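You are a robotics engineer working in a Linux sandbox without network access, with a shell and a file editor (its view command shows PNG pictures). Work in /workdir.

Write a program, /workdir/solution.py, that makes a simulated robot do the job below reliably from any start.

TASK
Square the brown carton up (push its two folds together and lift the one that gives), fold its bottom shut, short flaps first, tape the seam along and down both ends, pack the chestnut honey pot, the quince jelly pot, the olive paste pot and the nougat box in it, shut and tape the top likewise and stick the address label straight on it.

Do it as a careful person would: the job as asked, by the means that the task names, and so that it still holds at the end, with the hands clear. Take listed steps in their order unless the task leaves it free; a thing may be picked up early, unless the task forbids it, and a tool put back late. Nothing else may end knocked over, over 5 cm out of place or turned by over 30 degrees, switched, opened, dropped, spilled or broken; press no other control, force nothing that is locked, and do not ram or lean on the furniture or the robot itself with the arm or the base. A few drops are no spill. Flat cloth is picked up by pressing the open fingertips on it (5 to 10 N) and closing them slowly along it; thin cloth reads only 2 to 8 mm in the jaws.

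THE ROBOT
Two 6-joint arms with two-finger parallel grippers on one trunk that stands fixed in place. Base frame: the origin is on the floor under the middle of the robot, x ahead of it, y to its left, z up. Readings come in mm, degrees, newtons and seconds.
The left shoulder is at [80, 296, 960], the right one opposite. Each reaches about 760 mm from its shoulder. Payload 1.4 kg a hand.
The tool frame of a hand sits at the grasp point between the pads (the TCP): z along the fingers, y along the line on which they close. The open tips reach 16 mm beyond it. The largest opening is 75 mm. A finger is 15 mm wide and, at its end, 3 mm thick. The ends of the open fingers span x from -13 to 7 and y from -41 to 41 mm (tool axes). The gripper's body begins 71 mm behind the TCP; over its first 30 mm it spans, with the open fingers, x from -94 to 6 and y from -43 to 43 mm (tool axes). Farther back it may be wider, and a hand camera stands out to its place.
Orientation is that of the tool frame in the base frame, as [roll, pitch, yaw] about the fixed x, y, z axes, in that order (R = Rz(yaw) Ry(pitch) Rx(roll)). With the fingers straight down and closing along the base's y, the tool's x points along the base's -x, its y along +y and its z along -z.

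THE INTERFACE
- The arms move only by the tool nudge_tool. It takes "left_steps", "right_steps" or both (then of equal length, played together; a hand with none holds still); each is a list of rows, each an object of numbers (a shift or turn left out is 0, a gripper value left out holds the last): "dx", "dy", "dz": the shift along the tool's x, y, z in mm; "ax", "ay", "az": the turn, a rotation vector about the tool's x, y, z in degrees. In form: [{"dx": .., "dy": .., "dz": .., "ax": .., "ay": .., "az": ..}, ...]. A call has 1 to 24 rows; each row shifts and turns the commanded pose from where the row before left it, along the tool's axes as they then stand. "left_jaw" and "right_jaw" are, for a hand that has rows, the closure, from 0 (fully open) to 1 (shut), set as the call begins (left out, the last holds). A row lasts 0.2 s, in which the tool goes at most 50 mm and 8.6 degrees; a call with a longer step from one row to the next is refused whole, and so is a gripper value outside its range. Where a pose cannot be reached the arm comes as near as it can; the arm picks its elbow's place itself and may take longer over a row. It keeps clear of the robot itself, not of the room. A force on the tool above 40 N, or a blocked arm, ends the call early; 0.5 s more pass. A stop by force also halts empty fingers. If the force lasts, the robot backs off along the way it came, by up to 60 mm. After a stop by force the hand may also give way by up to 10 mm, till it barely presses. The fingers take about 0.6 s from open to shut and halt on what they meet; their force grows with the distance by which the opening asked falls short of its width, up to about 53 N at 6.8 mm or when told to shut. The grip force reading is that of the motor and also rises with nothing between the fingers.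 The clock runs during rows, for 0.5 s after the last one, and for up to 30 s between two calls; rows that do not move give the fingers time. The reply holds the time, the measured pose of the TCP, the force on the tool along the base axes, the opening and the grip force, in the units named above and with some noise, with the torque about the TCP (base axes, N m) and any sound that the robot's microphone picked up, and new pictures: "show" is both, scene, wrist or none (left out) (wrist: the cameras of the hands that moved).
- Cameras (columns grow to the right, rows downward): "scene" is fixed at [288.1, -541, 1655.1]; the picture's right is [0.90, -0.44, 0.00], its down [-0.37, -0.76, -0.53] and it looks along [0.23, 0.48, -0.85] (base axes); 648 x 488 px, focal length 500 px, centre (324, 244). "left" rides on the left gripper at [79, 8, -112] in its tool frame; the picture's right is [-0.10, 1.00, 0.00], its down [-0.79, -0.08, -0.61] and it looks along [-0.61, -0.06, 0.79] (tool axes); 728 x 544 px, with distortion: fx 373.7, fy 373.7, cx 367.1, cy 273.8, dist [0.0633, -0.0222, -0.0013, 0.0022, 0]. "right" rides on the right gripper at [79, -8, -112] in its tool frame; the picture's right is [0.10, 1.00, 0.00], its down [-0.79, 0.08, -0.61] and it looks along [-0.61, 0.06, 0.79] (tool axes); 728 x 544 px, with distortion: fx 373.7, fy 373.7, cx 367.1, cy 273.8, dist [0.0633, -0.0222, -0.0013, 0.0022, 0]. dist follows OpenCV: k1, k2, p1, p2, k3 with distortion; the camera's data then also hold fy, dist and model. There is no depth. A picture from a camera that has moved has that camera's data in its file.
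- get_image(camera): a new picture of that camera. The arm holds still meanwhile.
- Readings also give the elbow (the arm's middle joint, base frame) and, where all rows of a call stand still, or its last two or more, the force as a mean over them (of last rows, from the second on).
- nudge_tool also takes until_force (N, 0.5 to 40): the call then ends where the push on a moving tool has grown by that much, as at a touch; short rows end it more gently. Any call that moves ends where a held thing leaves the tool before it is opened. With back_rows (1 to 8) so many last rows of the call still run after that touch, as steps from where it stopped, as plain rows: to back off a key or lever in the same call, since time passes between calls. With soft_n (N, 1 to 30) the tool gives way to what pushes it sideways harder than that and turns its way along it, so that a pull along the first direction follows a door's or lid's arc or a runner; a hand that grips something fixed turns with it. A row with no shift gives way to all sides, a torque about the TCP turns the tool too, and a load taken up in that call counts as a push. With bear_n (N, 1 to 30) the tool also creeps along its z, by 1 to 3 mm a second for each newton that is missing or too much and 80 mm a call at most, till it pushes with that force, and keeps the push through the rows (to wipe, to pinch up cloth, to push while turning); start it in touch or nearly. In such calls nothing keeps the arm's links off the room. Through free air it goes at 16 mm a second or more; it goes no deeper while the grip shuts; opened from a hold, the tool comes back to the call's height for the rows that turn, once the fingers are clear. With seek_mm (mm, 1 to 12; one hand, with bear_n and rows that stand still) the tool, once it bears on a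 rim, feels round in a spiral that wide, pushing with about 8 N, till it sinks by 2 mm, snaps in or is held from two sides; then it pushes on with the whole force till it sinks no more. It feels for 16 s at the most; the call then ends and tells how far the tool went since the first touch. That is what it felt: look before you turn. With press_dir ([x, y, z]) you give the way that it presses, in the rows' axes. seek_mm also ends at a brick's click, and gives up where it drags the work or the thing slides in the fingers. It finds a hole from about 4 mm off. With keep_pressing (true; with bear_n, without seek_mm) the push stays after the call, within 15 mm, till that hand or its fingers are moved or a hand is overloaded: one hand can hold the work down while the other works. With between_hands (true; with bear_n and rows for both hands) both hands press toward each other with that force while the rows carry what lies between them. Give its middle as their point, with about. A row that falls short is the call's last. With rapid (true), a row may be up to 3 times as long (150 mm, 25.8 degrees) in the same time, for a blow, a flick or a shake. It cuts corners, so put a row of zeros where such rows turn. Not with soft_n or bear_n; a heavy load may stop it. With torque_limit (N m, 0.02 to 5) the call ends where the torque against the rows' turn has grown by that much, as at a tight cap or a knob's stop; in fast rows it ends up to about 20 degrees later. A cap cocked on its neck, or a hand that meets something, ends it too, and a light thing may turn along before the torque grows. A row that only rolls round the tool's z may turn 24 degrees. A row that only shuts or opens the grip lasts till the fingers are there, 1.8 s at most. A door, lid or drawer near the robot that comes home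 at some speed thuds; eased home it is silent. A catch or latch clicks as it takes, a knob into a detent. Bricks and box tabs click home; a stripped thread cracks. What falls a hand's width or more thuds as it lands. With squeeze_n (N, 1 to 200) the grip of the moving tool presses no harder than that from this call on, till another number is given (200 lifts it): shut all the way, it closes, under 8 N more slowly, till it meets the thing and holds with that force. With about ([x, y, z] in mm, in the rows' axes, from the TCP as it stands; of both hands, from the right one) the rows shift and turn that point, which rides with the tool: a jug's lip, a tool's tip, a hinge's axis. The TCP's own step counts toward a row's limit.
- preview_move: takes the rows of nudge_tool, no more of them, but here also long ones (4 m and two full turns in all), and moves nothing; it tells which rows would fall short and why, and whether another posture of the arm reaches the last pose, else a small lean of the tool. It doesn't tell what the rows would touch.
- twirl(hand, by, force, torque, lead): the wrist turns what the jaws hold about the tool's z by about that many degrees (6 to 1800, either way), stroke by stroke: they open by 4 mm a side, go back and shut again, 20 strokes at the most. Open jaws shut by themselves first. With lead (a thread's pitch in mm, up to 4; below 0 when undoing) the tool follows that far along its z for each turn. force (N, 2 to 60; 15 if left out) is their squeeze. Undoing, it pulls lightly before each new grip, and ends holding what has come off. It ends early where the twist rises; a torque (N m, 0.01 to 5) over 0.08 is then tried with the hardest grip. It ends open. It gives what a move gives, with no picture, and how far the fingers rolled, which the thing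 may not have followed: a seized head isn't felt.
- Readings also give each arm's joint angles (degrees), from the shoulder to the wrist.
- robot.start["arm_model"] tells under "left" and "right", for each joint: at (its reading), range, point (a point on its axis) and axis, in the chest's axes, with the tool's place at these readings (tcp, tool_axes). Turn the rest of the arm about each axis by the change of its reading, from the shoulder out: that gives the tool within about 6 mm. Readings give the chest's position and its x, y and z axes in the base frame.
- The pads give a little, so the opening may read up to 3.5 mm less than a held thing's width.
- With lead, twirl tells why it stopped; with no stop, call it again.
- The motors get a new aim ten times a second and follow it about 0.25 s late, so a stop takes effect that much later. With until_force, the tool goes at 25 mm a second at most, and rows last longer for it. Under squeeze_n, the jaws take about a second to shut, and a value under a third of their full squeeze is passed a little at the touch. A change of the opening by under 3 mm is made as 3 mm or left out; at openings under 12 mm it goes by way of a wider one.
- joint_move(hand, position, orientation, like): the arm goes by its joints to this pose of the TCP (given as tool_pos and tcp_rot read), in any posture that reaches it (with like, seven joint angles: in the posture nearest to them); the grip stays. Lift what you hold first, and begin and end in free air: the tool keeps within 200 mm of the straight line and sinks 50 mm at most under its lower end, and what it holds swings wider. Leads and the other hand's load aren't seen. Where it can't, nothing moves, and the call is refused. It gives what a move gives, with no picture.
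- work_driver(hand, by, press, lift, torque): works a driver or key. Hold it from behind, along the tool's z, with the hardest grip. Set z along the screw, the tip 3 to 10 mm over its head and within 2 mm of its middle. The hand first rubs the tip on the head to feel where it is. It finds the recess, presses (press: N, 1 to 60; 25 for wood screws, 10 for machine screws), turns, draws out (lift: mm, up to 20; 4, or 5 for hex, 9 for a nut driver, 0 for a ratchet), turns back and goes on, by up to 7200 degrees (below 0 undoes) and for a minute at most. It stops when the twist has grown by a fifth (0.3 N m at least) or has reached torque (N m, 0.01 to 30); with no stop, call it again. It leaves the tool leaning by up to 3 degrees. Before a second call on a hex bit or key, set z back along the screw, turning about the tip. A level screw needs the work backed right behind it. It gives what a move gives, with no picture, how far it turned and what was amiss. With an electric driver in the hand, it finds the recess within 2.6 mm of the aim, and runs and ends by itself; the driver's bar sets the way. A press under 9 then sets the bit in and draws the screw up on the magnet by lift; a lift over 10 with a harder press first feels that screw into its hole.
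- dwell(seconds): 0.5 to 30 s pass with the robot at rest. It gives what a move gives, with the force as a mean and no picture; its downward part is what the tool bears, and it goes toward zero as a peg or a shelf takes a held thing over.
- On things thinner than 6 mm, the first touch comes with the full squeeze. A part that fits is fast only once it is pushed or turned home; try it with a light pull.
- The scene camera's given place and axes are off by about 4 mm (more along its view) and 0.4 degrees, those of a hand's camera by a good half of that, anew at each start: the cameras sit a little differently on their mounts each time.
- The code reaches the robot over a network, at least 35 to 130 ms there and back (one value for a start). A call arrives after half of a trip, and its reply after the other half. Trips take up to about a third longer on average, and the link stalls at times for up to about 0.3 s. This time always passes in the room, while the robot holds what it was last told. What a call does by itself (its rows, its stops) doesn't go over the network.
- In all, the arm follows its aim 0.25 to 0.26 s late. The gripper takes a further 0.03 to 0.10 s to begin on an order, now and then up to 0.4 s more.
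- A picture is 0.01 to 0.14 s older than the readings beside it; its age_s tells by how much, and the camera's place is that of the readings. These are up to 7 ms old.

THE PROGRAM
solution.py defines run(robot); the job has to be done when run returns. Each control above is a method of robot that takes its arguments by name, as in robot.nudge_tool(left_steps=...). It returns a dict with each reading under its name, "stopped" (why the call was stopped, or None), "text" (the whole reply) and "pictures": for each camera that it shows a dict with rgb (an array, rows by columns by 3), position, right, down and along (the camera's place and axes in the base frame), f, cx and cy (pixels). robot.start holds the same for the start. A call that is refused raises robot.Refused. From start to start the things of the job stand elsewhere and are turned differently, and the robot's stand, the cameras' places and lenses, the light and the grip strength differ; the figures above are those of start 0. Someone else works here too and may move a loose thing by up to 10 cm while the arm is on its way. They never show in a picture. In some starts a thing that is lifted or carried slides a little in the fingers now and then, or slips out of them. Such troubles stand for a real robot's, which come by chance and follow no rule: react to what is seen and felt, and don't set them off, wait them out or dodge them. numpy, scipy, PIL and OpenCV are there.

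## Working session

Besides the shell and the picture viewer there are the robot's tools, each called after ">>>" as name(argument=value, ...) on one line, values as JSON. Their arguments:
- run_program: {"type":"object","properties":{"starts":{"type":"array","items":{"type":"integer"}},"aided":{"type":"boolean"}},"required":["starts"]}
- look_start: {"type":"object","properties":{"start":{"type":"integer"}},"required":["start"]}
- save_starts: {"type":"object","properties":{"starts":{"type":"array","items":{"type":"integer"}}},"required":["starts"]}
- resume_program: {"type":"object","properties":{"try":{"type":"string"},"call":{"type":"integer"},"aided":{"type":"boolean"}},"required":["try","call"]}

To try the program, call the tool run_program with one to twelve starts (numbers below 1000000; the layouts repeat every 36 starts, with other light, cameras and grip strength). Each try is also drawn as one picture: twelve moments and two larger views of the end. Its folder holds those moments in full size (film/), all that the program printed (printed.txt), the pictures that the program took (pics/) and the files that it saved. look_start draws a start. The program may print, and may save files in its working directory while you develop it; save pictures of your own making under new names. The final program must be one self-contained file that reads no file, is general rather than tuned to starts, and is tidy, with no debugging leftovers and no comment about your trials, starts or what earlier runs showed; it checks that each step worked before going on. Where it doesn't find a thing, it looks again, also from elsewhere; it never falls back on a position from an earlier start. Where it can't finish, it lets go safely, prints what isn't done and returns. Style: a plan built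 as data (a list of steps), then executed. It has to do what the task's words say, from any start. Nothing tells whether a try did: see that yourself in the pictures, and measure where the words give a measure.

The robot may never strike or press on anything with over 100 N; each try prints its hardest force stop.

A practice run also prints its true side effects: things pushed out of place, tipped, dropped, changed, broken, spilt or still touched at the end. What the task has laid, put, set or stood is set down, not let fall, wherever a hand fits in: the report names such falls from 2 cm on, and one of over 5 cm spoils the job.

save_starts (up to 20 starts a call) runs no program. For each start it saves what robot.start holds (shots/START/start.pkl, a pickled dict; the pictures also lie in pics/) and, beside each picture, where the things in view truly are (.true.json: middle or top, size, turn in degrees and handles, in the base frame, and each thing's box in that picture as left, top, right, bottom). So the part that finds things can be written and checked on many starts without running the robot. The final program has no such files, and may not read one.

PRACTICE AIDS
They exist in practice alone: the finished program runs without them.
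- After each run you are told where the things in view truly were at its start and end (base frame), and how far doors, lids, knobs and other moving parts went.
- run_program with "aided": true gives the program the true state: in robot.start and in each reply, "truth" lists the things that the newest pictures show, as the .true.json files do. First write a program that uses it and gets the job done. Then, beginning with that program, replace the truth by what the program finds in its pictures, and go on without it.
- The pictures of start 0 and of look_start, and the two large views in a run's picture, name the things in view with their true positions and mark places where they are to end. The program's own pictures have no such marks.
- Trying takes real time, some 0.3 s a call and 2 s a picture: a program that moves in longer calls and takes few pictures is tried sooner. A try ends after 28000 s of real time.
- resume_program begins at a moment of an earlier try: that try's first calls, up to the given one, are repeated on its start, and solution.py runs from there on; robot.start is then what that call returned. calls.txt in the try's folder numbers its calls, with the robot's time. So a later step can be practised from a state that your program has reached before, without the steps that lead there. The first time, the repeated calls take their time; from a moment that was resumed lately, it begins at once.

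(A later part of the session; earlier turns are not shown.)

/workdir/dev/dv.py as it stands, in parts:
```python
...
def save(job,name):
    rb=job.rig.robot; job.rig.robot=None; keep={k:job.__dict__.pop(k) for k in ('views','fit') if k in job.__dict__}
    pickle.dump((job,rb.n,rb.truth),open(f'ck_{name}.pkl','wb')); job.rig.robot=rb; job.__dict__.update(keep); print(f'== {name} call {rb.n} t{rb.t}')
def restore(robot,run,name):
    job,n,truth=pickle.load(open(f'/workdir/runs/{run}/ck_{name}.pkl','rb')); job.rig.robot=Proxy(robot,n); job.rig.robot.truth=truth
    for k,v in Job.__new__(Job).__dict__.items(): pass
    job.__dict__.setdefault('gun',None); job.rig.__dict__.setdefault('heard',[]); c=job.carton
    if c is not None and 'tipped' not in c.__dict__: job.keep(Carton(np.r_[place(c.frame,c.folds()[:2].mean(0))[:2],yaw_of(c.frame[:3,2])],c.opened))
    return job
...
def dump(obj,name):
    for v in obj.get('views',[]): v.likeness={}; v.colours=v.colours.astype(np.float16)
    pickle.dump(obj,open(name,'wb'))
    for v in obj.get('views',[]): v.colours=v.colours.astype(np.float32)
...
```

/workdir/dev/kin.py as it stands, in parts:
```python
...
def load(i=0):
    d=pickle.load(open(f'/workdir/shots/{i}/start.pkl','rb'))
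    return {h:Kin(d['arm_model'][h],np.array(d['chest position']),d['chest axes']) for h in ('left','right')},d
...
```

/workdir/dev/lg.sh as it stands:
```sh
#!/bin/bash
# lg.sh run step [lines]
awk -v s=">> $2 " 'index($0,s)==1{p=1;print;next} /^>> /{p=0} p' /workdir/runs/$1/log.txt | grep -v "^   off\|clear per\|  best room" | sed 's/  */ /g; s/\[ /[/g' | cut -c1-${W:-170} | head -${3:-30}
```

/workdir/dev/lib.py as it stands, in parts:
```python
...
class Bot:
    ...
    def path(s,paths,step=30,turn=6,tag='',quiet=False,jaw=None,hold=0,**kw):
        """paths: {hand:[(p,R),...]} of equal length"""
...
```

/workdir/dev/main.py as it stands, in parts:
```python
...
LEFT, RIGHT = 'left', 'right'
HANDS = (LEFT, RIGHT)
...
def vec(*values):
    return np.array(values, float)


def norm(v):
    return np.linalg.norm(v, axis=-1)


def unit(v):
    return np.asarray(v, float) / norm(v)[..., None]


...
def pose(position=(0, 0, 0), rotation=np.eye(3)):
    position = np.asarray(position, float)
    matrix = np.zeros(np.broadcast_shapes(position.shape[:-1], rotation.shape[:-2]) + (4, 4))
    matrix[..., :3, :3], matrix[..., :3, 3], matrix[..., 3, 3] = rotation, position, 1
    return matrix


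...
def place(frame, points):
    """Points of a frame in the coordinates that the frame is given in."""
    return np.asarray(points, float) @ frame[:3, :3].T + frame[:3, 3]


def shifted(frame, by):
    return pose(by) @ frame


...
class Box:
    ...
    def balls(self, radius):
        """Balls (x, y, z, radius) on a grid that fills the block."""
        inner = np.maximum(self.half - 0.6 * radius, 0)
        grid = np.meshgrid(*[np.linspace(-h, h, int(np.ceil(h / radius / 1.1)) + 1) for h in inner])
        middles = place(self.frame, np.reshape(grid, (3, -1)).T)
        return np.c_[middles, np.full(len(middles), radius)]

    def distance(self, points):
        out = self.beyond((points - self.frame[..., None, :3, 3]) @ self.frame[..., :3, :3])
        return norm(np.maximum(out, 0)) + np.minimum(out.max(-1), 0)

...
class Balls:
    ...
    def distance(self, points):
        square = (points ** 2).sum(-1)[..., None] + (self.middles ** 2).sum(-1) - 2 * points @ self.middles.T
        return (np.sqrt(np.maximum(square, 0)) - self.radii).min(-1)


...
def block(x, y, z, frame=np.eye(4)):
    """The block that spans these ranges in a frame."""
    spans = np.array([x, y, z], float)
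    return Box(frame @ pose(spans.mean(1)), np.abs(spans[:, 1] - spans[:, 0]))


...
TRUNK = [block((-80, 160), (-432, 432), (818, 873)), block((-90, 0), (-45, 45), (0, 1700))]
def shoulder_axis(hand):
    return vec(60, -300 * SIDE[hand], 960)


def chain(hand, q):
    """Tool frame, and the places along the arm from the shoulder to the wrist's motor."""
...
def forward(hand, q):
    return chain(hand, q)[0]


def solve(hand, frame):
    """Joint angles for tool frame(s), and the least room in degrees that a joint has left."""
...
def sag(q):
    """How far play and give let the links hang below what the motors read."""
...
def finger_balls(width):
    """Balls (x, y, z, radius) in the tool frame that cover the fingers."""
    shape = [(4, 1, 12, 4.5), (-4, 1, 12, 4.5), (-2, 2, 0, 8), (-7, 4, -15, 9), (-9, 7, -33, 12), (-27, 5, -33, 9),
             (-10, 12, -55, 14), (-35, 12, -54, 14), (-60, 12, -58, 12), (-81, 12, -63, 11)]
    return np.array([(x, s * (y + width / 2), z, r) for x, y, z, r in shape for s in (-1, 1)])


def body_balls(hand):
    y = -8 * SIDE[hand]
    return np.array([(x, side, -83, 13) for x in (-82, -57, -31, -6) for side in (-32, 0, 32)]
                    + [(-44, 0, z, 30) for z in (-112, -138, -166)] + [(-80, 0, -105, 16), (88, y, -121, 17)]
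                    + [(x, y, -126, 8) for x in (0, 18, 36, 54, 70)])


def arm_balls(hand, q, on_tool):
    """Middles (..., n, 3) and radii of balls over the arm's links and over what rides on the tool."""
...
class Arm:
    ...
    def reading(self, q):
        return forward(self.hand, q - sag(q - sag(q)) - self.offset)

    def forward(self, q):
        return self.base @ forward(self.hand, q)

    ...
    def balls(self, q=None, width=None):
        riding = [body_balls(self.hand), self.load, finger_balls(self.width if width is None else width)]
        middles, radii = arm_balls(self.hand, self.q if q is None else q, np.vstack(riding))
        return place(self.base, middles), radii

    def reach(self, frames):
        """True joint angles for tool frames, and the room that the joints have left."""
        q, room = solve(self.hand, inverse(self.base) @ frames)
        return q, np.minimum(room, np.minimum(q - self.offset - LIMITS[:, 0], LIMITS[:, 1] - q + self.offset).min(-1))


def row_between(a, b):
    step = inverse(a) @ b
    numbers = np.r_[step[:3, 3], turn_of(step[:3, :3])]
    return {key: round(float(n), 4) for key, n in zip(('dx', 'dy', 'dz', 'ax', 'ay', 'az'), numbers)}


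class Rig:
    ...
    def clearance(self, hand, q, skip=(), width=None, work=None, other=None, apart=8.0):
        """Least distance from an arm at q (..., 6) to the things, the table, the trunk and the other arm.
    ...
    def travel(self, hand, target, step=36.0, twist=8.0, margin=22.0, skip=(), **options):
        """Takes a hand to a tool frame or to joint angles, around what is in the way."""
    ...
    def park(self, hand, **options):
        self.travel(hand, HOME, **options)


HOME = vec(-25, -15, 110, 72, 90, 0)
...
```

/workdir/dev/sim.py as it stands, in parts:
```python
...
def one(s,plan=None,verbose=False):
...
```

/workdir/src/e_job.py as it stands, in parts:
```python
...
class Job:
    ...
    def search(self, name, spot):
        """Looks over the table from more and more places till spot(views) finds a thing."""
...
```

```bash
cd /workdir && for s in 66 46 49 53 56 60; do for st in 7 19; do awk -v s=">> $st " 'index($0,s)==1{p=1;next} /^>> /{p=0} p' runs/088_start$s/log.txt | awk -v t="$s/$st" '/^   off/{last=$0;next} last!=""{print t,last; last=""} /\[shortL\]|\[shorts\]|\[locked\]|bent/{print t,$0}' | sed 's/  */ /g; s/\[ /[/g' | if [ $st = 7 ]; then sed 's/ [bflr]T-\?[0-9]*//g'; else sed 's/ [bflr]B-\?[0-9]*//g'; fi | tail -n +2 | head -6| cut -c1-120; done; done
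```

```text
66/7 [locked] #224 bB-11 fB-2 lB30 rB27 C[511,-72,852] y128 t90 lw84
66/7 off 7 [-5.8 1.6 -5.8] [3.4 -2.3 5.9]
66/7 [shortL] #247 bB-13 fB-1 lB21 rB112 C[496,-66,863] y124 t91
66/7 off 6 [-5.6 -0.2 2.4] [-1.8 -3.5 3.8]
66/7 [shorts] #259 bB-13 fB-1 lB101 rB75 C[481,-39,852] y123 t90 lw89
66/7 bent [-4. 1. -37. 5.8 2.4 -0.9] [-3.2 8.2 10.9]
46/7 [locked] #263 bB-15 fB-2 lB30 rB27 C[464,-86,852] y126 t90 lw85
46/7 off 7 [-2.5 3.3 -5.3] [-2. -0.6 8.9]
46/7 [locked] #298 bB-20 fB-1 lB26 rB73 C[458,-80,851] y125 t90 lw85
46/7 off 7 [-1.2 -0.8 8.9] [3.5 -3.5 3.1]
46/7 [shortL] #313 bB-20 fB-1 lB26 rB117 C[460,-82,851] y125 t90 lw88
46/7 off 7 [-3.6 1.8 5.7] [-1.3 -0.6 3. ]
46/19 [locked] #697 C[327,-169,772] y122 t90 !chestnut hon[457,-180,760] y124 t0 !quince jelly[395,-148,759] y141 t6 lw9
46/19 off 7 [0.5 -2.4 7.4] [-1.6 0.4 9.8]
46/19 [shortL] #714 C[327,-169,772] y122 t90 lw90 bT-0 fT1 lT28 rT106
46/19 off 6 [-0.4 0.9 3.4] [-2.2 -2.6 1.8]
46/19 [shorts] #726 C[326,-168,772] y123 t90 lw90 bT-0 fT1 lT98 rT98
46/19 bent [0.5 2.3 -1.5 0.9 0.3 0.2] [-6.1 0.8 3.2]
49/7 [locked] #242 bB-18 fB-1 lB31 rB27 C[481,-76,852] y127 t90 lw86
49/7 off 7 [-6.1 -0.9 -2.2] [2. -1.7 6.1]
49/7 [shortL] #259 bB-21 fB-1 lB27 rB104 C[473,-77,857] y123 t90
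49/7 off 6 [-1.9 1.3 5.5] [-2.7 -2.3 3.1]
49/7 [shorts] #271 bB-21 fB-1 lB100 rB88 C[467,-63,851] y123 t90 lw88
49/7 bent [0.3 1.6 -0.9 0.4 0.2 0.4] [0. 1.1 3.5]
49/19 [locked] #665 C[344,-156,772] y123 t90 !chestnut hon[467,-167,760] y146 t0 !quince jelly[407,-138,759] y-170 t6 lw
49/19 off 7 [-1.2 0.2 8.9] [1.2 0.6 6.9]
49/19 [shortL] #682 C[344,-156,772] y123 t90 lw90 bT0 fT1 lT27 rT107
49/19 off 6 [-0.2 1. 5. ] [-1.9 -0.9 3.5]
49/19 [shorts] #694 C[344,-156,772] y123 t90 lw90 bT0 fT1 lT98 rT99
49/19 bent [0.2 1.7 -2. 0.7 0.6 0.3] [-3.3 1.6 0.8]
53/7 [locked] #278 bB-12 fB-2 lB30 rB27 C[487,-89,853] y127 t90 lw84
53/7 off 7 [-6.1 0. -4.4] [1.5 -0.1 7.5]
53/7 [shortL] #297 bB-15 fB-1 lB26 rB104 C[477,-88,857] y122 t90
53/7 off 6 [-0.8 0.4 6.8] [-4.7 -1.8 3.3]
53/7 [shorts] #309 bB-15 fB-1 lB101 rB91 C[471,-75,851] y122 t90 lw88
53/7 bent [0.2 0.4 -1.3 0.8 0.4 -0. ] [1.6 -1.7 3.6]
53/19 [locked] #860 C[352,-169,772] y123 t90 lw90 bT-0 fT1 lT30 rT27
53/19 off 7 [-0.4 0. 6.3] [0.7 -2.6 6.9]
53/19 [shortL] #877 C[352,-169,773] y123 t90 lw90 bT-0 fT1 lT27 rT105
53/19 off 6 [-0.7 0.5 4.1] [-1.6 -2.6 2.5]
53/19 [shorts] #889 C[352,-169,772] y123 t90 lw90 bT-0 fT1 lT98 rT98
53/19 bent [-0. -0.7 -1. 0.3 0.2 -0.3] [-6.3 7.1 5.4]
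56/7 [locked] #261 bB-16 fB-2 lB30 rB27 C[481,-83,853] y128 t90 lw84
56/7 off 7 [-4.8 1.3 -3.3] [2.8 -3.6 6.2]
56/7 [shortL] #280 bB-20 fB-2 lB27 rB83 C[480,-86,853] y125 t90 lw86
56/7 off 6 [-2.9 -0.8 4.9] [-2.4 -2.3 3.2]
56/7 [shorts] #293 bB-20 fB-1 lB105 rB75 C[456,-62,851] y121 t90 lw91
56/7 [locked] #313 bB-20 fB-1 lB63 rB66 C[477,-77,851] y114 t90 lw89
56/19 [locked] #731 C[345,-164,772] y122 t90 !quince jelly[411,-148,759] y-149 t7 lw90 bT1 fT0 lT30 rT27
56/19 off 7 [-3.4 -3.4 7. ] [0.8 0.7 6.1]
56/19 [shortL] #748 C[345,-164,772] y122 t90 lw90 bT1 fT0 lT27 rT103
56/19 off 6 [-0.1 0.8 4.4] [-2.6 -1.4 3.1]
56/19 [shorts] #760 C[345,-164,772] y122 t90 lw90 bT1 fT0 lT98 rT99
56/19 bent [1.3 2.2 -0.4 0.7 0.1 0.5] [-6.5 5.2 1.9]
60/7 [locked] #320 bB-15 fB-2 lB30 rB27 C[463,-121,851] y127 t90 lw84
60/7 off 7 [-0. 3.1 -2.8] [-3.8 5.8 21.9]
60/7 [shortL] #337 bB-27 fB-2 lB27 rB80 C[463,-125,851] y127 t90 lw85
60/7 off 6 [3.4 -1.1 2.8] [0. -1. 4.1]
60/7 [shorts] #349 bB-23 fB-1 lB99 rB94 C[457,-112,851] y125 t90 lw88
60/7 bent [-0.7 0.4 -0.8 0.6 -0.3 0. ] [-0.4 0.2 4.2]
```

```bash
cd /workdir && dev/lg.sh 088_start37 3 60 | grep -v "^ [lr] p"; echo; dev/lg.sh 088_start49 21 80 | grep -v "^ row" ; grep -B12 -A3 "STOP#720" runs/088_start49/log.txt | grep -v "^   off" | sed 's/  */ /g' | cut -c1-150
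```

```text
>> 3 square the carton up 207s
 #86 right hand out of reach, approached as far as the arm can: row 1 (row 1: the arm would meet the other arm; short by 8.0 mm and 2.0 degrees)
RETRY an arm has fallen short
right [14.4 9.2 18.6] [337.4 -73.9 885.7] [87.2 28.9 -39.6] [25. -9.9 -96.3]
slide [422.1 -78.4 -0.6] [443.2 -64.1 3.7] 27
olive paste pot [26.9 34.1 0.7] -7.0 0 1
gone 13
olive paste pot [17. 25.8 1.2] 7.0 0 1
gone 12
olive paste pot [15.5 34.3 2. ] -3.0 0 1
gone 11
 grasp [-0.5 0.7 0.4 -0.1 0.2 0.4] 49.7
off [-0.3 -0.9 -0.2 0.1 0.4 0.3] [0.2 -0.3 -0.6]
aside olive paste pot [430.7 354.4]
left [28.6 24. 0. ] [403.1 -23.7 747. ] [-0.1 -0. -100. ] [-0.1 -0. -100. ]
right [40.1 20.4 0. ] [427.8 -276.8 747. ] [-0. 0. -100.] [-0. 0. -100.]
 l tip [-139.6 -121.9 8.7] miss [-0.8 1.2 0.8] F [-0.7 -2.4 -0.7]
 l tip [-137.4 -123.8 1.4] miss [2. 3. 0.1] F [-2.1 3. 3.9]
 l tip [-126.9 -119.9 3.2] miss [-2. -0.8 0.3] F [-8.3 6.5 1.4]
 l tip [-118.3 -113.5 23.2] miss [-9.9 -7.2 -8.4] F [-2.6 0.2 -5.8]
 l tip [-111.5 -113.1 40.7] miss [-12.5 -7.6 -9.5] F [-4. 0.5 -6.1]
 l tip [-101. -115.5 61.4] miss [-14.1 -5.2 -12.7] F [-1.6 4. -6.5]
 STOP#155 stopped in row 4 (right hand): the force on the tool passed its limit at 40 N (the readings are from after the
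RETRY stopped in row 4 (right hand): the force on the tool passed its limit at 40 N (the readings are from after the stop); the commanded pose is now the measured one
right [14. 9.2 18.5] [338.6 -78.1 885.7] [86.7 30. -39.7] [24.4 -9.2 -96.5]
slide [470.8 -52.1 0.5] [443.5 -58. 5.1] 26
left [23.7 22.8 0.2] [444.2 -31.6 747. ] [0.2 -0.3 -100. ] [0.2 -0.3 -100. ]
right [33.1 20.4 0. ] [454.7 -277.2 747. ] [0. -0. -100.] [0. -0. -100.]
right [14.1 9.2 18.5] [326.1 -71.8 885.7] [88.3 25.1 -39.7] [24.3 -9.1 -96.6]
slide [432.2 -64.4 1.9] [432.2 -64.4 1.9] 4
 #193 right hand out of reach, approached as far as the arm can: row 2 (row 2: the arm would meet the other arm; short by 5.0 mm and 0.0 degrees)
RETRY an arm has fallen short
3 square the carton up: Trouble('an arm has fallen short') @attempt
 [fail] #201 bB-18 fB0 rB0 C[433,-70,722] y-88 t0 !olive paste [423,345,753] y-99 t0 bT-1 rT1

>> 21 tape its top 2756s
 WHY left reach 2266 of 5000 per pt [2266 2414 2414 2414]
 gaps [-2. -6.7 -6.7 -6.7] z [27.8 -45.7 -84.5] [27.8 -45.7 -84.5] [(-7, 'free', 1, 'pt', 1, 'ball', 29), (-3, 'other', [1, 0, 9]), (-2, 'free', 0, 'pt', 0, 'ball', 21)]
left [46.5 16.9 0.7] [385.2 3.2 781.8] [5.6 -73.1 -68. ] [16.6 -71.4 -68. ]
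right [19. 21.2 3.4] [481.8 -234.8 783.6] [-9. 57.4 -81.4] [-17.5 55.4 -81.4]
 #771 v2 fit [410.7 -138.2 -149.3] o90 B[90 90 90 90] T[50 86 51 85] q0.94/114
 grasp [0.3 0.6 0.5 0.6 -0.1 0.1] 21.8
left [52.8 24.6 0. ] [362.8 -57.7 881.9] [29.3 -49.3 -81.9] [29.3 -49.3 -81.9]
 feel [4.5 7.3 7.3 7.3] -5.499517989599363
 feel [7.9 12.1 13.3 13.6 13.9 14.2] -1.9743116978595079
 #837 right hand out of reach, approached as far as the arm can: row 2 (row 2: the arm would meet the robot's body; short by 4.0 mm and 0.0 degrees)
RETRY an arm has fallen short
 #838 the left forearm leant on something, up to 7 N
 #838 heard: snap
 #853 v3 fit [413.5 -140.8 -149.6] o90 B[90 90 90 90] T[75 87 79 87] q0.91/192
RETRY the tape gun is not to be seen
 #872 v3 fit [413.4 -141.3 -149.7] o90 B[90 90 90 90] T[82 87 81 86] q0.86/191
RETRY the tape gun is not to be seen
21 tape its top: Trouble('the tape gun is not to be seen') @attempt
 [fail] #889 C[339,-175,772] y121 t90 lw90 !red tape gun[391,-662,766] y46 t90 bT90 fT90 lT90 rT90
 WHY left reach 1028 of 4000 per pt [2019 2019 2019 2017 1847 1536 1028 1854]
 clear per pt [1028 1028 1028 1028 1028 240 11 1028]
 gaps [36.6 7.2 7.2 7.2 7.2 7.2 1.8 7.2] z [ 47.8 -75.6 -44.7] [ 72.4 -60.4 -33.2] [(2, 'trunk', 0, 'pt', 6, 'ball', 7), (2, 'work', 8, 'pt', 6, 'ball
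left [12.8 5.4 33.1] [437.7 3. 874.3] [ 47.2 -74.6 -47.1] [ 70.9 -59.9 -37.2]
 grasp [-2. 1.3 -2.3 0.4 0.5 0.1] 2.9
 bent [ 0.2 1.7 -2. 0.7 0.6 0.3] [-3.3 1.6 0.8]
 #712 v2 fit [ 419.2 -119. -148. ] o90 B[90 90 90 90] T[ 1 86 32 86] q0.94/156
 [end] #713 bB90 fB90 lB90 C[345,-155,772] y123 t90 lw90 bT32 fT1 lT85 rT85
== 19 call 713 t1276.8
>> 20 fold the long top flaps over them 2602s
left [ 8.5 7.1 41.5] [301.3 -82.9 887.3] [ 49.1 -79.6 -35.3] [ 29.4 -91.9 -26.3]
 grasp [-1.9 1.4 -1.3 0.4 0.1 -0.2] 2.9
 STOP#720 stopped in row 23 (left hand): the force on the tool passed its limit at 42 N (the readings are from after the
RETRY stopped in row 23 (left hand): the force on the tool passed its limit at 42 N (the readings are from after the stop); the commanded pose is now 
 #730 v3 fit [ 433.4 -116.7 -156.9] o90 B[90 90 90 90] T[24 86 32 85] q0.93/199
 [long] #733 lB90 C[355,-141,772] y114 t90 !chestnut hon[475,-171,760] y138 t0 !quince jelly[413,-137,759] y-167 t7 lw90 !olive paste [429,-85,759] y-
```

```bash
cd /workdir/dev && cat > /tmp/x2.py <<'E'
import sys; sys.path.insert(0,'/workdir/dev')
from sim import *
import sim
def collect(s):
    L=[]; old=Rig.play
    def p(self,rows,*a,**k):
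        n=max(len(r) for r in rows.values())
        for i in range(0,n,2):
            L.append([(rows[h][i] if h in rows and len(rows[h]) else self[h].q_goal) for h in HANDS]+[[self[LEFT].width,self[RIGHT].width,0,0,0,0]])
        return old(self,rows,*a,**k)
    Rig.play=p; one(s); Rig.play=old
    return np.array(L)
if __name__=='__main__':
    with mp.Pool(2) as p: R=p.map(collect,[1,3,10,13,17,24,30,20])
    R=np.concatenate(R); np.save('/workdir/dev/postures.npy',R); print(R.shape)
E
OMP_NUM_THREADS=1 OPENBLAS_NUM_THREADS=1 timeout 570 python /tmp/x2.py; grep -l preview_move ../runs/*/calls.txt | head -3; grep -h "^== 1 " ../runs/088_start56/log.txt; grep -rh -m2 "would fall short\|would meet" ../runs/00*/printed.txt ../runs/01*/printed.txt | head -4 | cut -c1-400
```

```text
(18449, 3, 6)
../runs/003_start0/calls.txt
== 1 call 59 t105.7
right hand would fall short: row 1 (row 1: joint 4 at its end (1 is at the shoulder); short by 480.0 mm and 0.0 degrees; no clear posture reaches the last pose from here)
```

```bash
cd /workdir && cat > dev/probe_guard.py <<'E'
from dv import *
import re
def gaps(rig,h,q,qo):
    m,r=rig[h].balls(q); o,ro=rig[LEFT if h==RIGHT else RIGHT].balls(qo)
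    arm=(norm(m[...,:,None,:]-o[...,None,:,:])-ro-r[:,None]).min((-1,-2))
    g=np.min([b.distance(m) for b in TRUNK],0)
    own=(norm(m[...,10:,None,:]-m[...,None,:3,:])-r[:3]).min(-1); base=norm(m[...,10:,:]-shoulder_axis(h)+20*Z)-70
    g[...,10:]=np.minimum(g[...,10:],np.minimum(own,base)); return arm,(g-r).min(-1)
def go(robot):
    job=restore(robot,'088_start56','1'); rig=job.rig; rnd=np.random.default_rng(1); P=np.load('/workdir/dev/postures.npy'); P=P[rnd.permutation(len(P))[:9000]]; out=[]; t0=time.time()
    G={h:np.concatenate([np.array(gaps(rig,h,p[:,i],p[:,1-i])) for p in np.array_split(P,60)],1) for i,h in enumerate(HANDS)}
    def diverse(idx,feat,n):
        pick=[0]; d=norm(feat[idx]-feat[idx[0]])
        while len(pick)<min(n,len(idx)): pick.append(int(np.argsort(-d)[len(idx)//40])); d=np.minimum(d,norm(feat[idx]-feat[idx[pick[-1]]]))
        return idx[pick]
    cases=[(0,k,HANDS[j%2]) for j,k in enumerate(diverse(np.where(G[LEFT][0]<50)[0],P[:,:2].reshape(len(P),-1),70))]
    for i,h in enumerate(HANDS): cases+=[(1,k,h) for k in diverse(np.where(G[h][1]<50)[0],P[:,i],24)]
    print(len(cases),(G[LEFT][0]<50).sum(),[(G[h][1]<50).sum() for h in HANDS])
    def line(kind,h,q,qo):
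        T=rig[h].forward(q); g=lambda F:gaps(rig,h,rig[h].reach(F)[0],qo)[kind]
        d=-unit(np.array([g(shifted(T,4*e))-g(shifted(T,-4*e)) for e in np.eye(3)])+rnd.normal(0,1.2,3))
        s=np.arange(-140,60,4.); F=pose(T[:3,3]+np.outer(s,d),np.broadcast_to(T[:3,:3],(len(s),3,3))); ok=np.where((g(F)>52)&(rig[h].reach(F)[1]>2)&(s<=20))[0]
        if not len(ok): return None
        s=s[ok[-1]]+4*np.arange(24); return pose(T[:3,3]+np.outer(s,d),np.broadcast_to(T[:3,:3],(24,3,3)))
    for kind,k,h in cases:
        if time.time()-t0>1500: break
        i=HANDS.index(h); o=HANDS[1-i]; q,qo=P[k,i],(P[k,1-i] if kind==0 else HOME)
        try:
            if rig.clearance(o,qo,['other'])<12:
                q,qo=[rig[x].reach(shifted(rig[x].forward(y),60*Z))[0] for x,y in((h,q),(o,qo))]
                if rig.clearance(o,qo,['other'])<12: continue
            F=line(kind,h,q,qo)
            if F is None: continue
            S=[f for f in (F[0],shifted(F[0],50*Z)) if rig[h].reach(f)[1]>2 and rig.clearance(h,rig[h].reach(f)[0],other=qo)>14]
            if not S: continue
            rig.park(h,jaws={h:P[k,2,i]},step=48); rig.travel(o,qo,jaws={o:P[k,2,1-i]},step=48,margin=30); rig.travel(h,S[0],step=48,margin=30)
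        except Trouble as e: print('tr',e); continue
        for n in range(7):
            F=line(kind,h,q+rnd.normal(0,1,6)*vec(4,4,4,7,7,15)*(n>0),rig[o].q)
            if F is None: continue
            Q,room=rig[h].reach(F); R=[rig[h].aim]+[rig[h].reading(x) for x in Q]
            try: text=robot.preview_move(**{h+'_steps':[row_between(a,b) for a,b in zip(R,R[1:])]})['text']
            except robot.Refused as e: text='refused '+str(e)
            out.append(dict(kind=kind,h=h,R=np.array(R),room=room,other_read=rig[o].read,other_aim=rig[o].aim,w=(rig[h].width,rig[o].width),text=text,true=np.array(gaps(rig,h,Q,rig[o].q))))
        pickle.dump(out,open('guard.pkl','wb'))
    print(len(out),time.time()-t0)
E
cat > solution.py <<'E'
import os; os.environ['OPENBLAS_NUM_THREADS']='1'
import sys; sys.path.insert(0,'/workdir/dev')
from probe_guard import *
import contextlib
def run(robot):
    with open('log.txt','w',buffering=1) as f, contextlib.redirect_stdout(f): go(robot)
E
```

```text
(no output)
```

>>> resume_program(try="088_start56", call=59)

```text
start 56: the program ran to its end; ended at 1212 s after 1113 calls; force stops 0; side effects: none; picture: runs/089_start56/film.png
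truly, at the start (base frame, mm): brown carton middle [495.0, -130.0, 722.0], turned -90.0 degrees; chestnut honey pot middle [418.0, 154.0, 753.0], turned -20.0 degrees; brown carton inside top [450.0, -130.0, 803.0], turned -90.0 degrees; quince jelly pot middle [498.0, 28.0, 753.0], turned 177.0 degrees; olive paste pot middle [523.0, 241.0, 753.0], turned 106.0 degrees; nougat box middle [395.0, 62.0, 755.0], turned 154.0 degrees; address label middle [610.0, 90.0, 795.0], turned -90.0 degrees; brown carton left bottom flap middle [408.0, -100.0, 728.0], turned to 0.0 degrees (shut 90.0, open 0.0); brown carton front bottom flap middle [404.0, -130.0, 722.0], turned to 0.0 degrees (shut 90.0, open 0.0); brown carton left wall middle [495.0, -100.0, 728.0], turned to 2.0 degrees (shut 90.0, open 0.0); brown carton back bottom flap middle [404.0, -290.0, 731.0], turned to 0.0 degrees (shut 90.0, open 0.0); brown carton right bottom flap middle [407.0, -320.0, 725.0], turned to -0.0 degrees (shut 90.0, open 0.0); brown carton back wall middle [495.0, -290.0, 731.0], turned to 178.0 degrees (shut 90.0, open 0.0); brown carton left top flap middle [582.0, -100.0, 728.0], turned to 0.0 degrees (shut 90.0, open 0.0); brown carton right wall middle [495.0, -320.0, 725.0], turned to 2.0 degrees (shut 90.0, open 0.0); brown carton front top flap middle [586.0, -130.0, 722.0], turned to 0.0 degrees (shut 90.0, open 0.0)
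truly, at the end (base frame, mm): brown carton middle [495.0, -130.0, 722.0], turned -90.0 degrees; chestnut honey pot middle [418.0, 154.0, 753.0], turned -20.0 degrees; brown carton inside top [450.0, -130.0, 803.0], turned -90.0 degrees; quince jelly pot middle [498.0, 28.0, 753.0], turned 177.0 degrees; olive paste pot middle [523.0, 241.0, 753.0], turned 106.0 degrees; nougat box middle [395.0, 62.0, 755.0], turned 154.0 degrees; address label middle [610.0, 90.0, 795.0], turned -90.0 degrees; brown carton left bottom flap middle [408.0, -100.0, 728.0], turned to 0.0 degrees (shut 90.0, open 0.0); brown carton front bottom flap middle [404.0, -130.0, 722.0], turned to 0.0 degrees (shut 90.0, open 0.0); brown carton back bottom flap middle [404.0, -290.0, 731.0], turned to 0.0 degrees (shut 90.0, open 0.0); brown carton left wall middle [495.0, -100.0, 728.0], turned to 2.0 degrees (shut 90.0, open 0.0); brown carton right bottom flap middle [407.0, -320.0, 725.0], turned to -0.0 degrees (shut 90.0, open 0.0); brown carton back wall middle [495.0, -290.0, 731.0], turned to 178.0 degrees (shut 90.0, open 0.0); brown carton right wall middle [495.0, -320.0, 725.0], turned to 2.0 degrees (shut 90.0, open 0.0); brown carton left top flap middle [582.0, -100.0, 728.0], turned to 0.0 degrees (shut 90.0, open 0.0); brown carton front top flap middle [586.0, -130.0, 722.0], turned to 0.0 degrees (shut 90.0, open 0.0)
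truly, parts that move: brown carton left bottom flap turns from 90 (shut) to 0 (open) degrees: 0 at the start, 0 to 0 on the way, 0 at the end; brown carton front bottom flap turns from 90 (shut) to 0 (open) degrees: 0 at the start, 0 to 0 on the way, 0 at the end; brown carton left wall turns from 90 (shut) to 0 (open) degrees: 2 at the start, 2 to 2 on the way, 2 at the end; brown carton back bottom flap turns from 90 (shut) to 0 (open) degrees: 0 at the start, 0 to 0 on the way, 0 at the end; brown carton right bottom flap turns from 90 (shut) to 0 (open) degrees: -0 at the start, -0 to -0 on the way, -0 at the end; brown carton back wall turns from 90 (shut) to 0 (open) degrees: 178 at the start, 178 to 178 on the way, 178 at the end; brown carton left top flap turns from 90 (shut) to 0 (open) degrees: 0 at the start, 0 to 0 on the way, 0 at the end; brown carton right wall turns from 90 (shut) to 0 (open) degrees: 2 at the start, 2 to 2 on the way, 2 at the end
```

```bash
cd /workdir && grep -v "would fall\|reach" runs/089_start56/log.txt | tail -5 | cut -c1-200; cat > /tmp/g1.py <<'E'
import sys,re,collections; sys.path.insert(0,'/workdir/dev')
from dv import *
D=pickle.load(open('/workdir/runs/089_start56/guard.pkl','rb'))
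print(len(D)); 
for d in D[:60:20]+D[-40::20]: print(d['kind'],d['text'][:330].replace('\n',' | '))
print(collections.Counter(tuple(sorted(set(re.findall(r'(meet [^;)]*|joint \d at|refused)',d['text'])))) for d in D).most_common(12))
E
python /tmp/g1.py
```

```text
118 875 [np.int64(1029), np.int64(410)]
tr an arm has fallen short
764 1342.9237875938416
764
0 every row is in reach
0 every row is in reach
0 left hand would fall short: row 17, 18, 19, 20, 21, 22, 23, 24 (row 17: the arm would meet the other arm; short by 4.0 mm and 0.0 degrees; no clear posture reaches the last pose from here; it does with the tool turned by [-7.0, -9.0, 10.0] degrees about the base axes)
1 right hand would fall short: row 14, 15, 16, 17, 18, 19, 20, 21, 22, 23, 24 (row 14: the arm would meet the robot's body; short by 4.0 mm and 0.0 degrees; no clear posture reaches the last pose from here)
1 right hand would fall short: row 21, 22, 23, 24 (row 21: the arm would meet the robot's body; short by 6.0 mm and 0.0 degrees; no clear posture reaches the last pose from here; it does with the tool turned by [-13.0, 6.0, 6.0] degrees about the base axes)
[((), 315), (("meet the robot's body",), 250), (('meet the other arm',), 177), (('joint 6 at',), 10), (('joint 4 at',), 10), (('joint 5 at',), 2)]
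```

```bash
cd /workdir && cat > /tmp/g2.py <<'E'
import sys,re,collections; sys.path.insert(0,'/workdir/dev')
from dv import *
D=pickle.load(open('/workdir/runs/089_start56/guard.pkl','rb'))
NAMES=['up1','up2','elbow','f1','f2','f3','f4','joint','drop','motor']+['body']*12+['neck1','neck2','neck3','side','cam']+['stalk']*5+['tip']*8+['finger']*12
def B(h,q,w): return arm_balls(h,q,np.vstack([body_balls(h),finger_balls(w)]))
S=[]   # (kind, h, q, qo, w, wo, blocked)
for d in D:
    if 'refused' in d['text']: continue
    h=d['h']; o=LEFT if h==RIGHT else RIGHT; m=re.search(r'\(row (\d+): ([^;]*); short by ([\d.]+) mm',d['text']); Q=solve(h,d['R'])[0]; qo=solve(o,d['other_read'])[0]
    if m is None:
        for k in (12,16,20,23): S.append((None,h,Q[k],qo,*d['w'],0))
    else:
        k=int(m[1])
        if k<3: 
            if 'meet' in m[2]: print('early',k,m[2],m[3],d['true'][:,k-1],Q[k])
            continue
        if 'meet' in m[2]:
            back=min(float(m[3])/4,1.8); q=Q[k]+(Q[k-1]-Q[k])*back
            S.append(('arm' if 'other' in m[2] else 'body',h,q,qo,*d['w'],1))
        else: S.append((None,h,Q[k-2],qo,*d['w'],0))
pickle.dump(S,open('/tmp/guardS.pkl','wb'))
def parts(h,q,qo,w,wo):
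    m,r=B(h,q,w); o,ro=B(LEFT if h==RIGHT else RIGHT,qo,wo); A=norm(m[:,None]-o)-ro-r[:,None]; i,j=np.unravel_index(A.argmin(),A.shape)
    c=[]
    for n,b in enumerate(TRUNK): g=b.distance(m)-r; c.append((g.min(),f'trunk{n}',g.argmin()))
    own=norm(m[10:,None]-m[:3])-r[:3]-r[10:,None]; c.append((own.min(),'own',10+own.min(1).argmin())); g=norm(m[10:]-shoulder_axis(h)+20*Z)-70-r[10:]; c.append((g.min(),'base',10+g.argmin()))
    c=min(c); return (A.min(),'-'.join(sorted([NAMES[i],NAMES[j]]))),(c[0],c[1]+'-'+NAMES[c[2]],m[c[2]])
T=collections.defaultdict(lambda:([],[]))
for kind,*a,bl in S:
    arm,body=parts(*a)
    if kind=='arm': T[arm[1]][0].append(arm[0])
    elif kind=='body': T[body[1]][0].append(body[0])
    else: T[arm[1]][1].append(arm[0]); T[body[1]][1].append(body[0])
for k,(b,f) in sorted(T.items(),key=lambda kv:-len(kv[1][0])):
    if b: print(k,len(b),np.percentile(b,[0,25,50,75,100]).round().astype(int),'free',int(min(f)) if f else '')
E
python /tmp/g2.py 2>&1 | cut -c1-150 | awk '/^early/{n++; if(n>8) next} {print}' | head -70
```

```text
early 1 the arm would meet the robot's body 4.0 [63.1  4. ] [ 72.6  69.1  72.8  16.3 113.  -50.4]
early 1 the arm would meet the robot's body 49.0 [ 52.3 -11.8] [ 78.8  56.5  78.9   9.9 119.3 -70.1]
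early 1 the arm would meet the other arm 64.0 [ 52.8 -18.2] [ 88.3  45.8  83.   26.1 130.5 -74.5]
early 1 the arm would meet the robot's body 19.0 [ 52.6 -15.6] [  80.    47.1   85.5   13.5  117.  -102.3]
trunk0-cam 107 [-21 -15 -10   2  11] free -18
body-motor 44 [-4  1  6 11 19] free 28
trunk0-body 36 [-17 -11  -9  -2   8] free -15
trunk0-finger 19 [-10   0   2   6  11] free 8
trunk0-joint 17 [-8 -4  0  8 12] free 30
trunk0-neck3 15 [-13 -10  -4   2  11] free 6
base-finger 13 [-1  2  4  7 10] free 4
motor-tip 11 [ 1  6 10 13 15] free 
motor-up1 11 [ 2  4  6  8 12] free 21
finger-motor 11 [11 14 16 18 26] free 
trunk0-tip 11 [-12   4   5   5   9] free 80
motor-motor 10 [ 4 10 11 13 18] free 
cam-motor 10 [-4  1  2 10 18] free 16
body-finger 9 [-20 -14  -3  -3  11] free -24
finger-tip 8 [-16 -12  -7   0  14] free -19
body-body 8 [-19 -17 -14  -7   6] free -23
elbow-finger 8 [ 8 13 15 20 21] free 26
trunk0-drop 8 [-10   1   2   4   5] free 39
body-neck3 6 [ 6  8 11 15 20] free 
drop-motor 6 [13 14 14 15 19] free 
trunk1-joint 5 [-9 -9 -8 -8 -8] free -10
finger-finger 5 [-18 -16 -16 -10   8] free -23
joint-motor 5 [15 17 20 22 23] free 
body-tip 4 [-17 -14  -9  -4   0] free -18
motor-up2 4 [13 15 17 19 23] free 39
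trunk0-neck2 4 [-13 -12 -10  -3  12] free 29
trunk0-neck1 4 [-13 -13 -12  -8  -1] free -7
finger-up1 3 [ 6  6  6 19 32] free 230
body-up1 2 [-4 -4 -4 -4 -4] free 7
body-joint 2 [12 12 13 14 14] free 
motor-neck2 2 [11 11 11 11 11] free 
motor-neck3 2 [13 16 18 20 22] free 
body-drop 2 [13 13 13 14 14] free 
trunk0-stalk 2 [17 18 20 21 22] free 
trunk0-side 2 [-6 -6 -5 -5 -4] free 
trunk1-motor 2 [-17 -16 -16 -15 -15] free -5
body-elbow 1 [8 8 8 8 8] free 
body-neck2 1 [16 16 16 16 16] free 
base-cam 1 [-13 -13 -13 -13 -13] free 18
f4-motor 1 [10 10 10 10 10] free 
base-body 1 [-5 -5 -5 -5 -5] free 
```

```bash
cd /workdir && cat > /tmp/g3.py <<'E'
import sys,re,collections; sys.path.insert(0,'/workdir/dev')
from dv import *
S=pickle.load(open('/tmp/guardS.pkl','rb')); job=pickle.load(open('/workdir/runs/088_start56/ck_1.pkl','rb'))[0]; rig=job.rig
print([rig[h].errors[:9] for h in HANDS])
NAMES=['up1','up2','elbow','f1','f2','f3','f4','joint','drop','motor']+['body']*12+['neck1','neck2','neck3','side','cam']+['stalk']*5+['tip']*8+['finger']*12
def B(h,q,w,mode):
    if mode>=1: q=q+rig[h].offset
    if mode>=3: q=q+sag(q)
    m,r=arm_balls(h,q,np.vstack([body_balls(h),finger_balls(w)]))
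    return (place(rig[h].base,m) if mode>=2 else m),r
for mode in range(4):
  T=collections.defaultdict(list); P=[]
  for kind,h,q,qo,w,wo,bl in S:
    m,r=B(h,q,w,mode)
    if kind=='arm':
        o,ro=B(LEFT if h==RIGHT else RIGHT,qo,wo,mode); A=norm(m[:,None]-o)-ro-r[:,None]; i,j=np.unravel_index(A.argmin(),A.shape); T['-'.join(sorted([NAMES[i],NAMES[j]]))].append(A.min())
    elif kind=='body':
        g=TRUNK[0].distance(m)-r
        if g.min()<25: T['T'+NAMES[g.argmin()]].append(g.min()); P.append((NAMES[g.argmin()],h[0],*m[g.argmin()].astype(int),int(g.min())))
  print(mode,' '.join(f'{k}:{np.mean(b):.0f}±{np.std(b):.0f}' for k,b in sorted(T.items(),key=lambda kv:-len(kv[1]))[:14]))
  if mode==0:
    for n in('cam','body','joint','finger'):
        A=np.array([p[2:] for p in P if p[0]==n]); 
        for tag,sel in(('top',(A[:,0]<160)&(A[:,2]>873)),('front',(A[:,2]<873)&(A[:,2]>818)),('edge',(A[:,0]>160)&(A[:,2]>873)),('under',A[:,2]<818)):
            if sel.any(): print('   ',n,tag,sel.sum(),np.percentile(A[sel,3],[0,25,50,75,100]))
E
python /tmp/g3.py
```

```text
[array([ 0.1,  0.1,  0.1, -0.9,  0.6,  2.5,  2. , -0.1, -2.8]), array([-0.6, -0.3,  0.1, -2.1, -1.9,  1.1, -4.5, -1.2, -0.1])]
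0 Tcam:-8±9 body-motor:6±6 Tbody:-7±7 Tfinger:2±6 Tjoint:1±7 Tneck3:-4±7 motor-tip:10±4 motor-up1:6±3 finger-motor:16±4 Ttip:3±5 motor-motor:11±4 cam-motor:5±8 body-finger:-6±10 body-body:-10±9
    cam top 14 [-15.  -14.  -13.5 -12.2 -11. ]
    cam front 59 [-21. -13.  -4.   2.   4.]
    cam edge 11 [-13.  -12.5 -12.  -11.   -7. ]
    cam under 8 [ 2.   3.8  5.   8.5 10. ]
    body top 8 [-10.  -10.   -9.   -7.8  -4. ]
    body front 21 [-16. -13.  -6.   0.   5.]
    body edge 5 [-9. -9. -6. -3.  8.]
    joint front 4 [ 8.   9.5 10.5 11.  11. ]
    joint edge 11 [-8.  -4.5 -4.  -1.   2. ]
    finger top 3 [-10.   -8.5  -7.   -6.   -5. ]
    finger front 8 [-8.   4.   6.5  7.5 11. ]
    finger edge 7 [0.  0.5 2.  3.  5. ]
1 Tcam:-6±9 body-motor:7±8 Tbody:-5±7 Tfinger:4±6 Tjoint:0±7 Tneck3:-5±5 finger-motor:17±4 motor-tip:15±6 motor-up1:6±3 body-finger:-9±8 cam-motor:8±8 motor-motor:12±5 body-body:-11±13 elbow-finger:12±4
2 Tcam:-6±10 body-motor:7±7 Tbody:-5±7 Tfinger:7±7 Tjoint:3±8 Tneck3:-1±7 finger-motor:17±4 body-finger:-5±11 motor-tip:11±5 motor-up1:7±3 cam-motor:6±9 motor-motor:14±4 elbow-finger:13±6 Tdrop:4±6
3 Tcam:-9±10 body-motor:6±8 Tbody:-7±8 Tfinger:4±7 Tjoint:1±8 body-finger:-6±11 finger-motor:18±5 Tdrop:2±5 motor-tip:10±4 motor-up1:7±4 Tneck3:-5±8 cam-motor:7±10 motor-motor:13±4 elbow-finger:15±5
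```

```bash
cd /workdir && cat > /tmp/g4.py <<'E'
import sys,re,collections; sys.path.insert(0,'/workdir/dev')
from dv import *
S=pickle.load(open('/tmp/guardS.pkl','rb'))
NAMES=['up1','up2','elbow','f1','f2','f3','f4','joint','drop','motor']+['body']*12+['neck1','neck2','neck3','side','cam']+['stalk']*5+['tip']*8+['finger']*12
COL=dict(cam=(0,0,255),body=(0,160,0),joint=(255,0,0),drop=(255,100,0),finger=(200,0,200),tip=(200,0,200))
im=np.full((620,1300,3),255,np.uint8)
a=lambda p:(int(450-p[1]*.85),int(560-p[0]*2.2)); b=lambda p:(int(900+p[0]*1.6),int(600-(p[2]-740)*2.2))
cv2.rectangle(im,a((160,432)),a((-20,-432)),(0,0,0)); cv2.rectangle(im,b((160,0,818)),b((0,0,873)),(0,0,0))
for kind,h,q,qo,w,wo,bl in S:
    m,r=arm_balls(h,q,np.vstack([body_balls(h),finger_balls(w)])); g=TRUNK[0].distance(m)-r; i=g.argmin()
    if kind=='body' and g[i]<25:
        c=COL.get(NAMES[i],(100,100,100)); p=m[i]; near=np.clip(p,(-80,-432,818),(160,432,873)); s=p+unit(near-p+1e-6)*r[i] if norm(near-p)>1e-3 else p-r[i]*X
        if s[2]<858: cv2.circle(im,a(s),3,c,-1)
        else: cv2.circle(im,a(s),3,c,1)
        cv2.circle(im,b(s),3,c,-1 if abs(s[1])>230 else 1)
cv2.imwrite('v/g.png',im)
E
python /tmp/g4.py
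```

```text
(no output)
```

View /workdir/v/g.png

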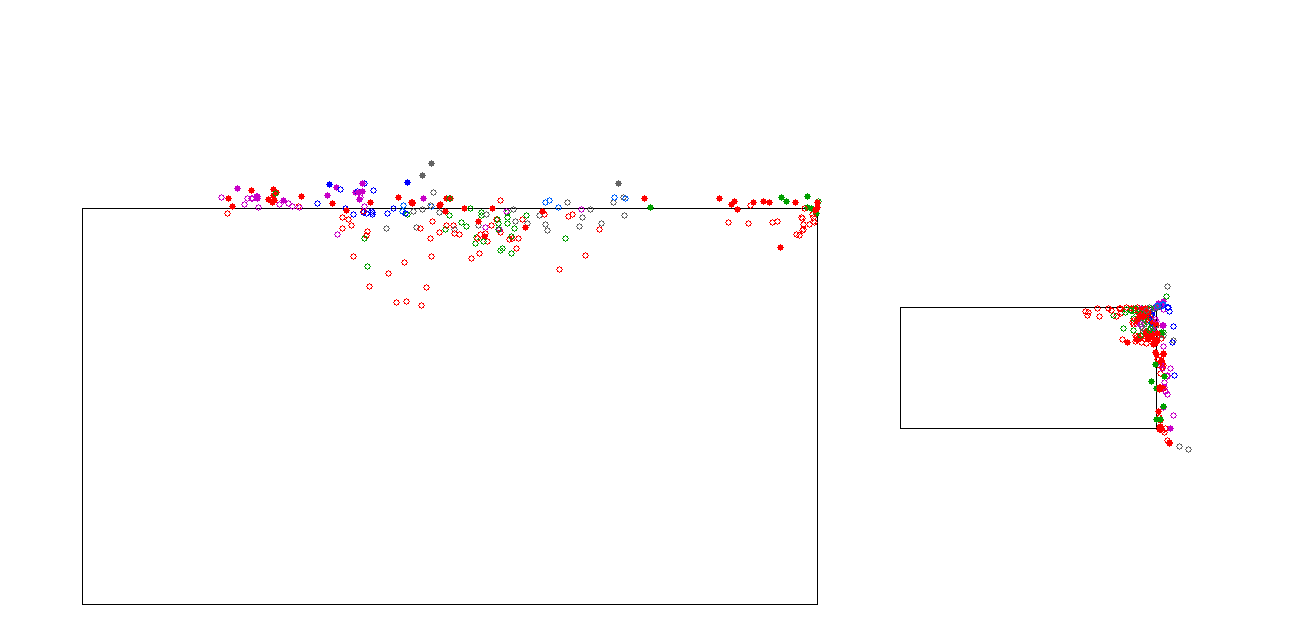

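```bash
cd /workdir && cat > /tmp/g5.py <<'E'
import sys,re,collections; sys.path.insert(0,'/workdir/dev')
from dv import *
from scipy.optimize import least_squares
S=pickle.load(open('/tmp/guardS.pkl','rb'))
NAMES=['up','up','elbow','f1','f','f','f','joint','drop','motor']+['body']*12+['neck','neck','neck3','side','cam']+['stalk']*5+['tip']*8+['finger']*12+['motor2','mid']
G=list(dict.fromkeys(NAMES)); gi=np.array([G.index(n) for n in NAMES])
def B(h,q,w):
    m,r=arm_balls(h,q,np.vstack([body_balls(h),finger_balls(w)])); _,(s,e,k,j,mid,mot)=chain(h,q); return np.vstack([m,mot,mid]),np.r_[r,30,30],unit(mot-mid),unit(j-mid)
A=[np.array(x) for x in zip(*[B(s[1],s[2],s[4]) for s in S])]; O=[np.array(x) for x in zip(*[B(LEFT if s[1]==RIGHT else RIGHT,s[3],s[5]) for s in S])]
kind=np.array([s[0] or 'free' for s in S]); sh=np.array([shoulder_axis(s[1]) for s in S]); n=len(G)
def adj(A,p):
    m=A[0].copy(); m[:,9]+=A[2]*p[n]+A[3]*p[n+1]; m[:,-2]+=A[2]*p[n+2]+A[3]*(40+p[n+3]); return m,A[1]+p[:n][gi]
def gaps(p,detail=False):
    (m,r),(o,ro)=adj(A,p),adj(O,p); d=np.sqrt(np.maximum((m**2).sum(-1)[:,:,None]+(o**2).sum(-1)[:,None]-2*m@o.swapaxes(1,2),0))-r[:,:,None]-ro[:,None]
    T=block((-80,160+p[n+4]),(-432,432),(818+p[n+5],873+p[n+6])); g=np.minimum(T.distance(m),TRUNK[1].distance(m)-p[n+8])
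    own=(norm(m[:,10:,None]-m[:,None,:3])-r[:,None,:3]).min(-1); g[:,10:]=np.minimum(g[:,10:],np.minimum(own,norm(m[:,10:]-sh[:,None]+20*Z)-70-p[n+7]))
    return (d,g-r) if detail else (d.min((1,2)),(g-r).min(1))
def res(p):
    a,b=gaps(p); e=np.r_[a[kind=='arm'],b[kind=='body']]; e=np.where(e>0,2.0*e,e); return np.r_[e,np.minimum(a,0)[kind=='free']*.7,np.minimum(b,0)[kind=='free']*.7,0.5*p]
p=least_squares(res,np.zeros(n+9),loss='soft_l1',f_scale=6,diff_step=None,max_nfev=40).x
print(dict(zip(G+['mx','mz','m2x','m2z','front','bottom','top','base','pole'],p.round(1).tolist())))
a,b=gaps(p); print(np.percentile(a[kind=='arm'],[0,5,25,50,75,95,100]),np.percentile(b[kind=='body'],[0,5,25,50,75,95,100]))
d,g=gaps(p,1)
for k in np.where((kind=='arm')&(a>5))[0]: i,j=np.unravel_index(d[k].argmin(),d[k].shape); print(NAMES[i],NAMES[j],int(a[k]),end='; ')
for k in np.where((kind=='body')&(b>5))[0]: print('T',NAMES[g[k].argmin()],int(b[k]),end='; ')
E
OPENBLAS_NUM_THREADS=2 timeout 550 python /tmp/g5.py
```

```text
{'up': -2.2, 'elbow': 18.2, 'f1': 0.0, 'f': -4.0, 'joint': 4.6, 'drop': -6.5, 'motor': 5.1, 'body': -7.9, 'neck': -10.7, 'neck3': -3.7, 'side': -8.9, 'cam': -8.1, 'stalk': -1.9, 'tip': -5.8, 'finger': -5.2, 'motor2': 8.1, 'mid': -3.4, 'mx': 12.8, 'mz': -4.3, 'm2x': 8.3, 'm2z': -17.5, 'front': 11.2, 'bottom': -25.5, 'top': -7.6, 'base': 10.6, 'pole': -13.4}
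[-17.5 -12.4  -5.8  -0.3   3.    8.5  39.7] [-15.5  -7.8  -3.6  -0.9   0.9   3.5   7.2]
body up 6; finger up 12; finger up 13; finger up 39; elbow finger 7; elbow finger 6; motor finger 6; body motor 9; motor body 6; motor2 finger 6; motor joint 5; finger motor 6; motor body 7; motor body 6; motor2 body 7; tip body 8; motor body 8; motor finger 6; motor2 finger 8; motor finger 9; motor2 finger 12; finger motor2 5; finger motor2 5; body joint 15; finger motor2 5; elbow finger 8; mid motor 7; T finger 6; T body 6; T body 5; T cam 6; T finger 7; 
```

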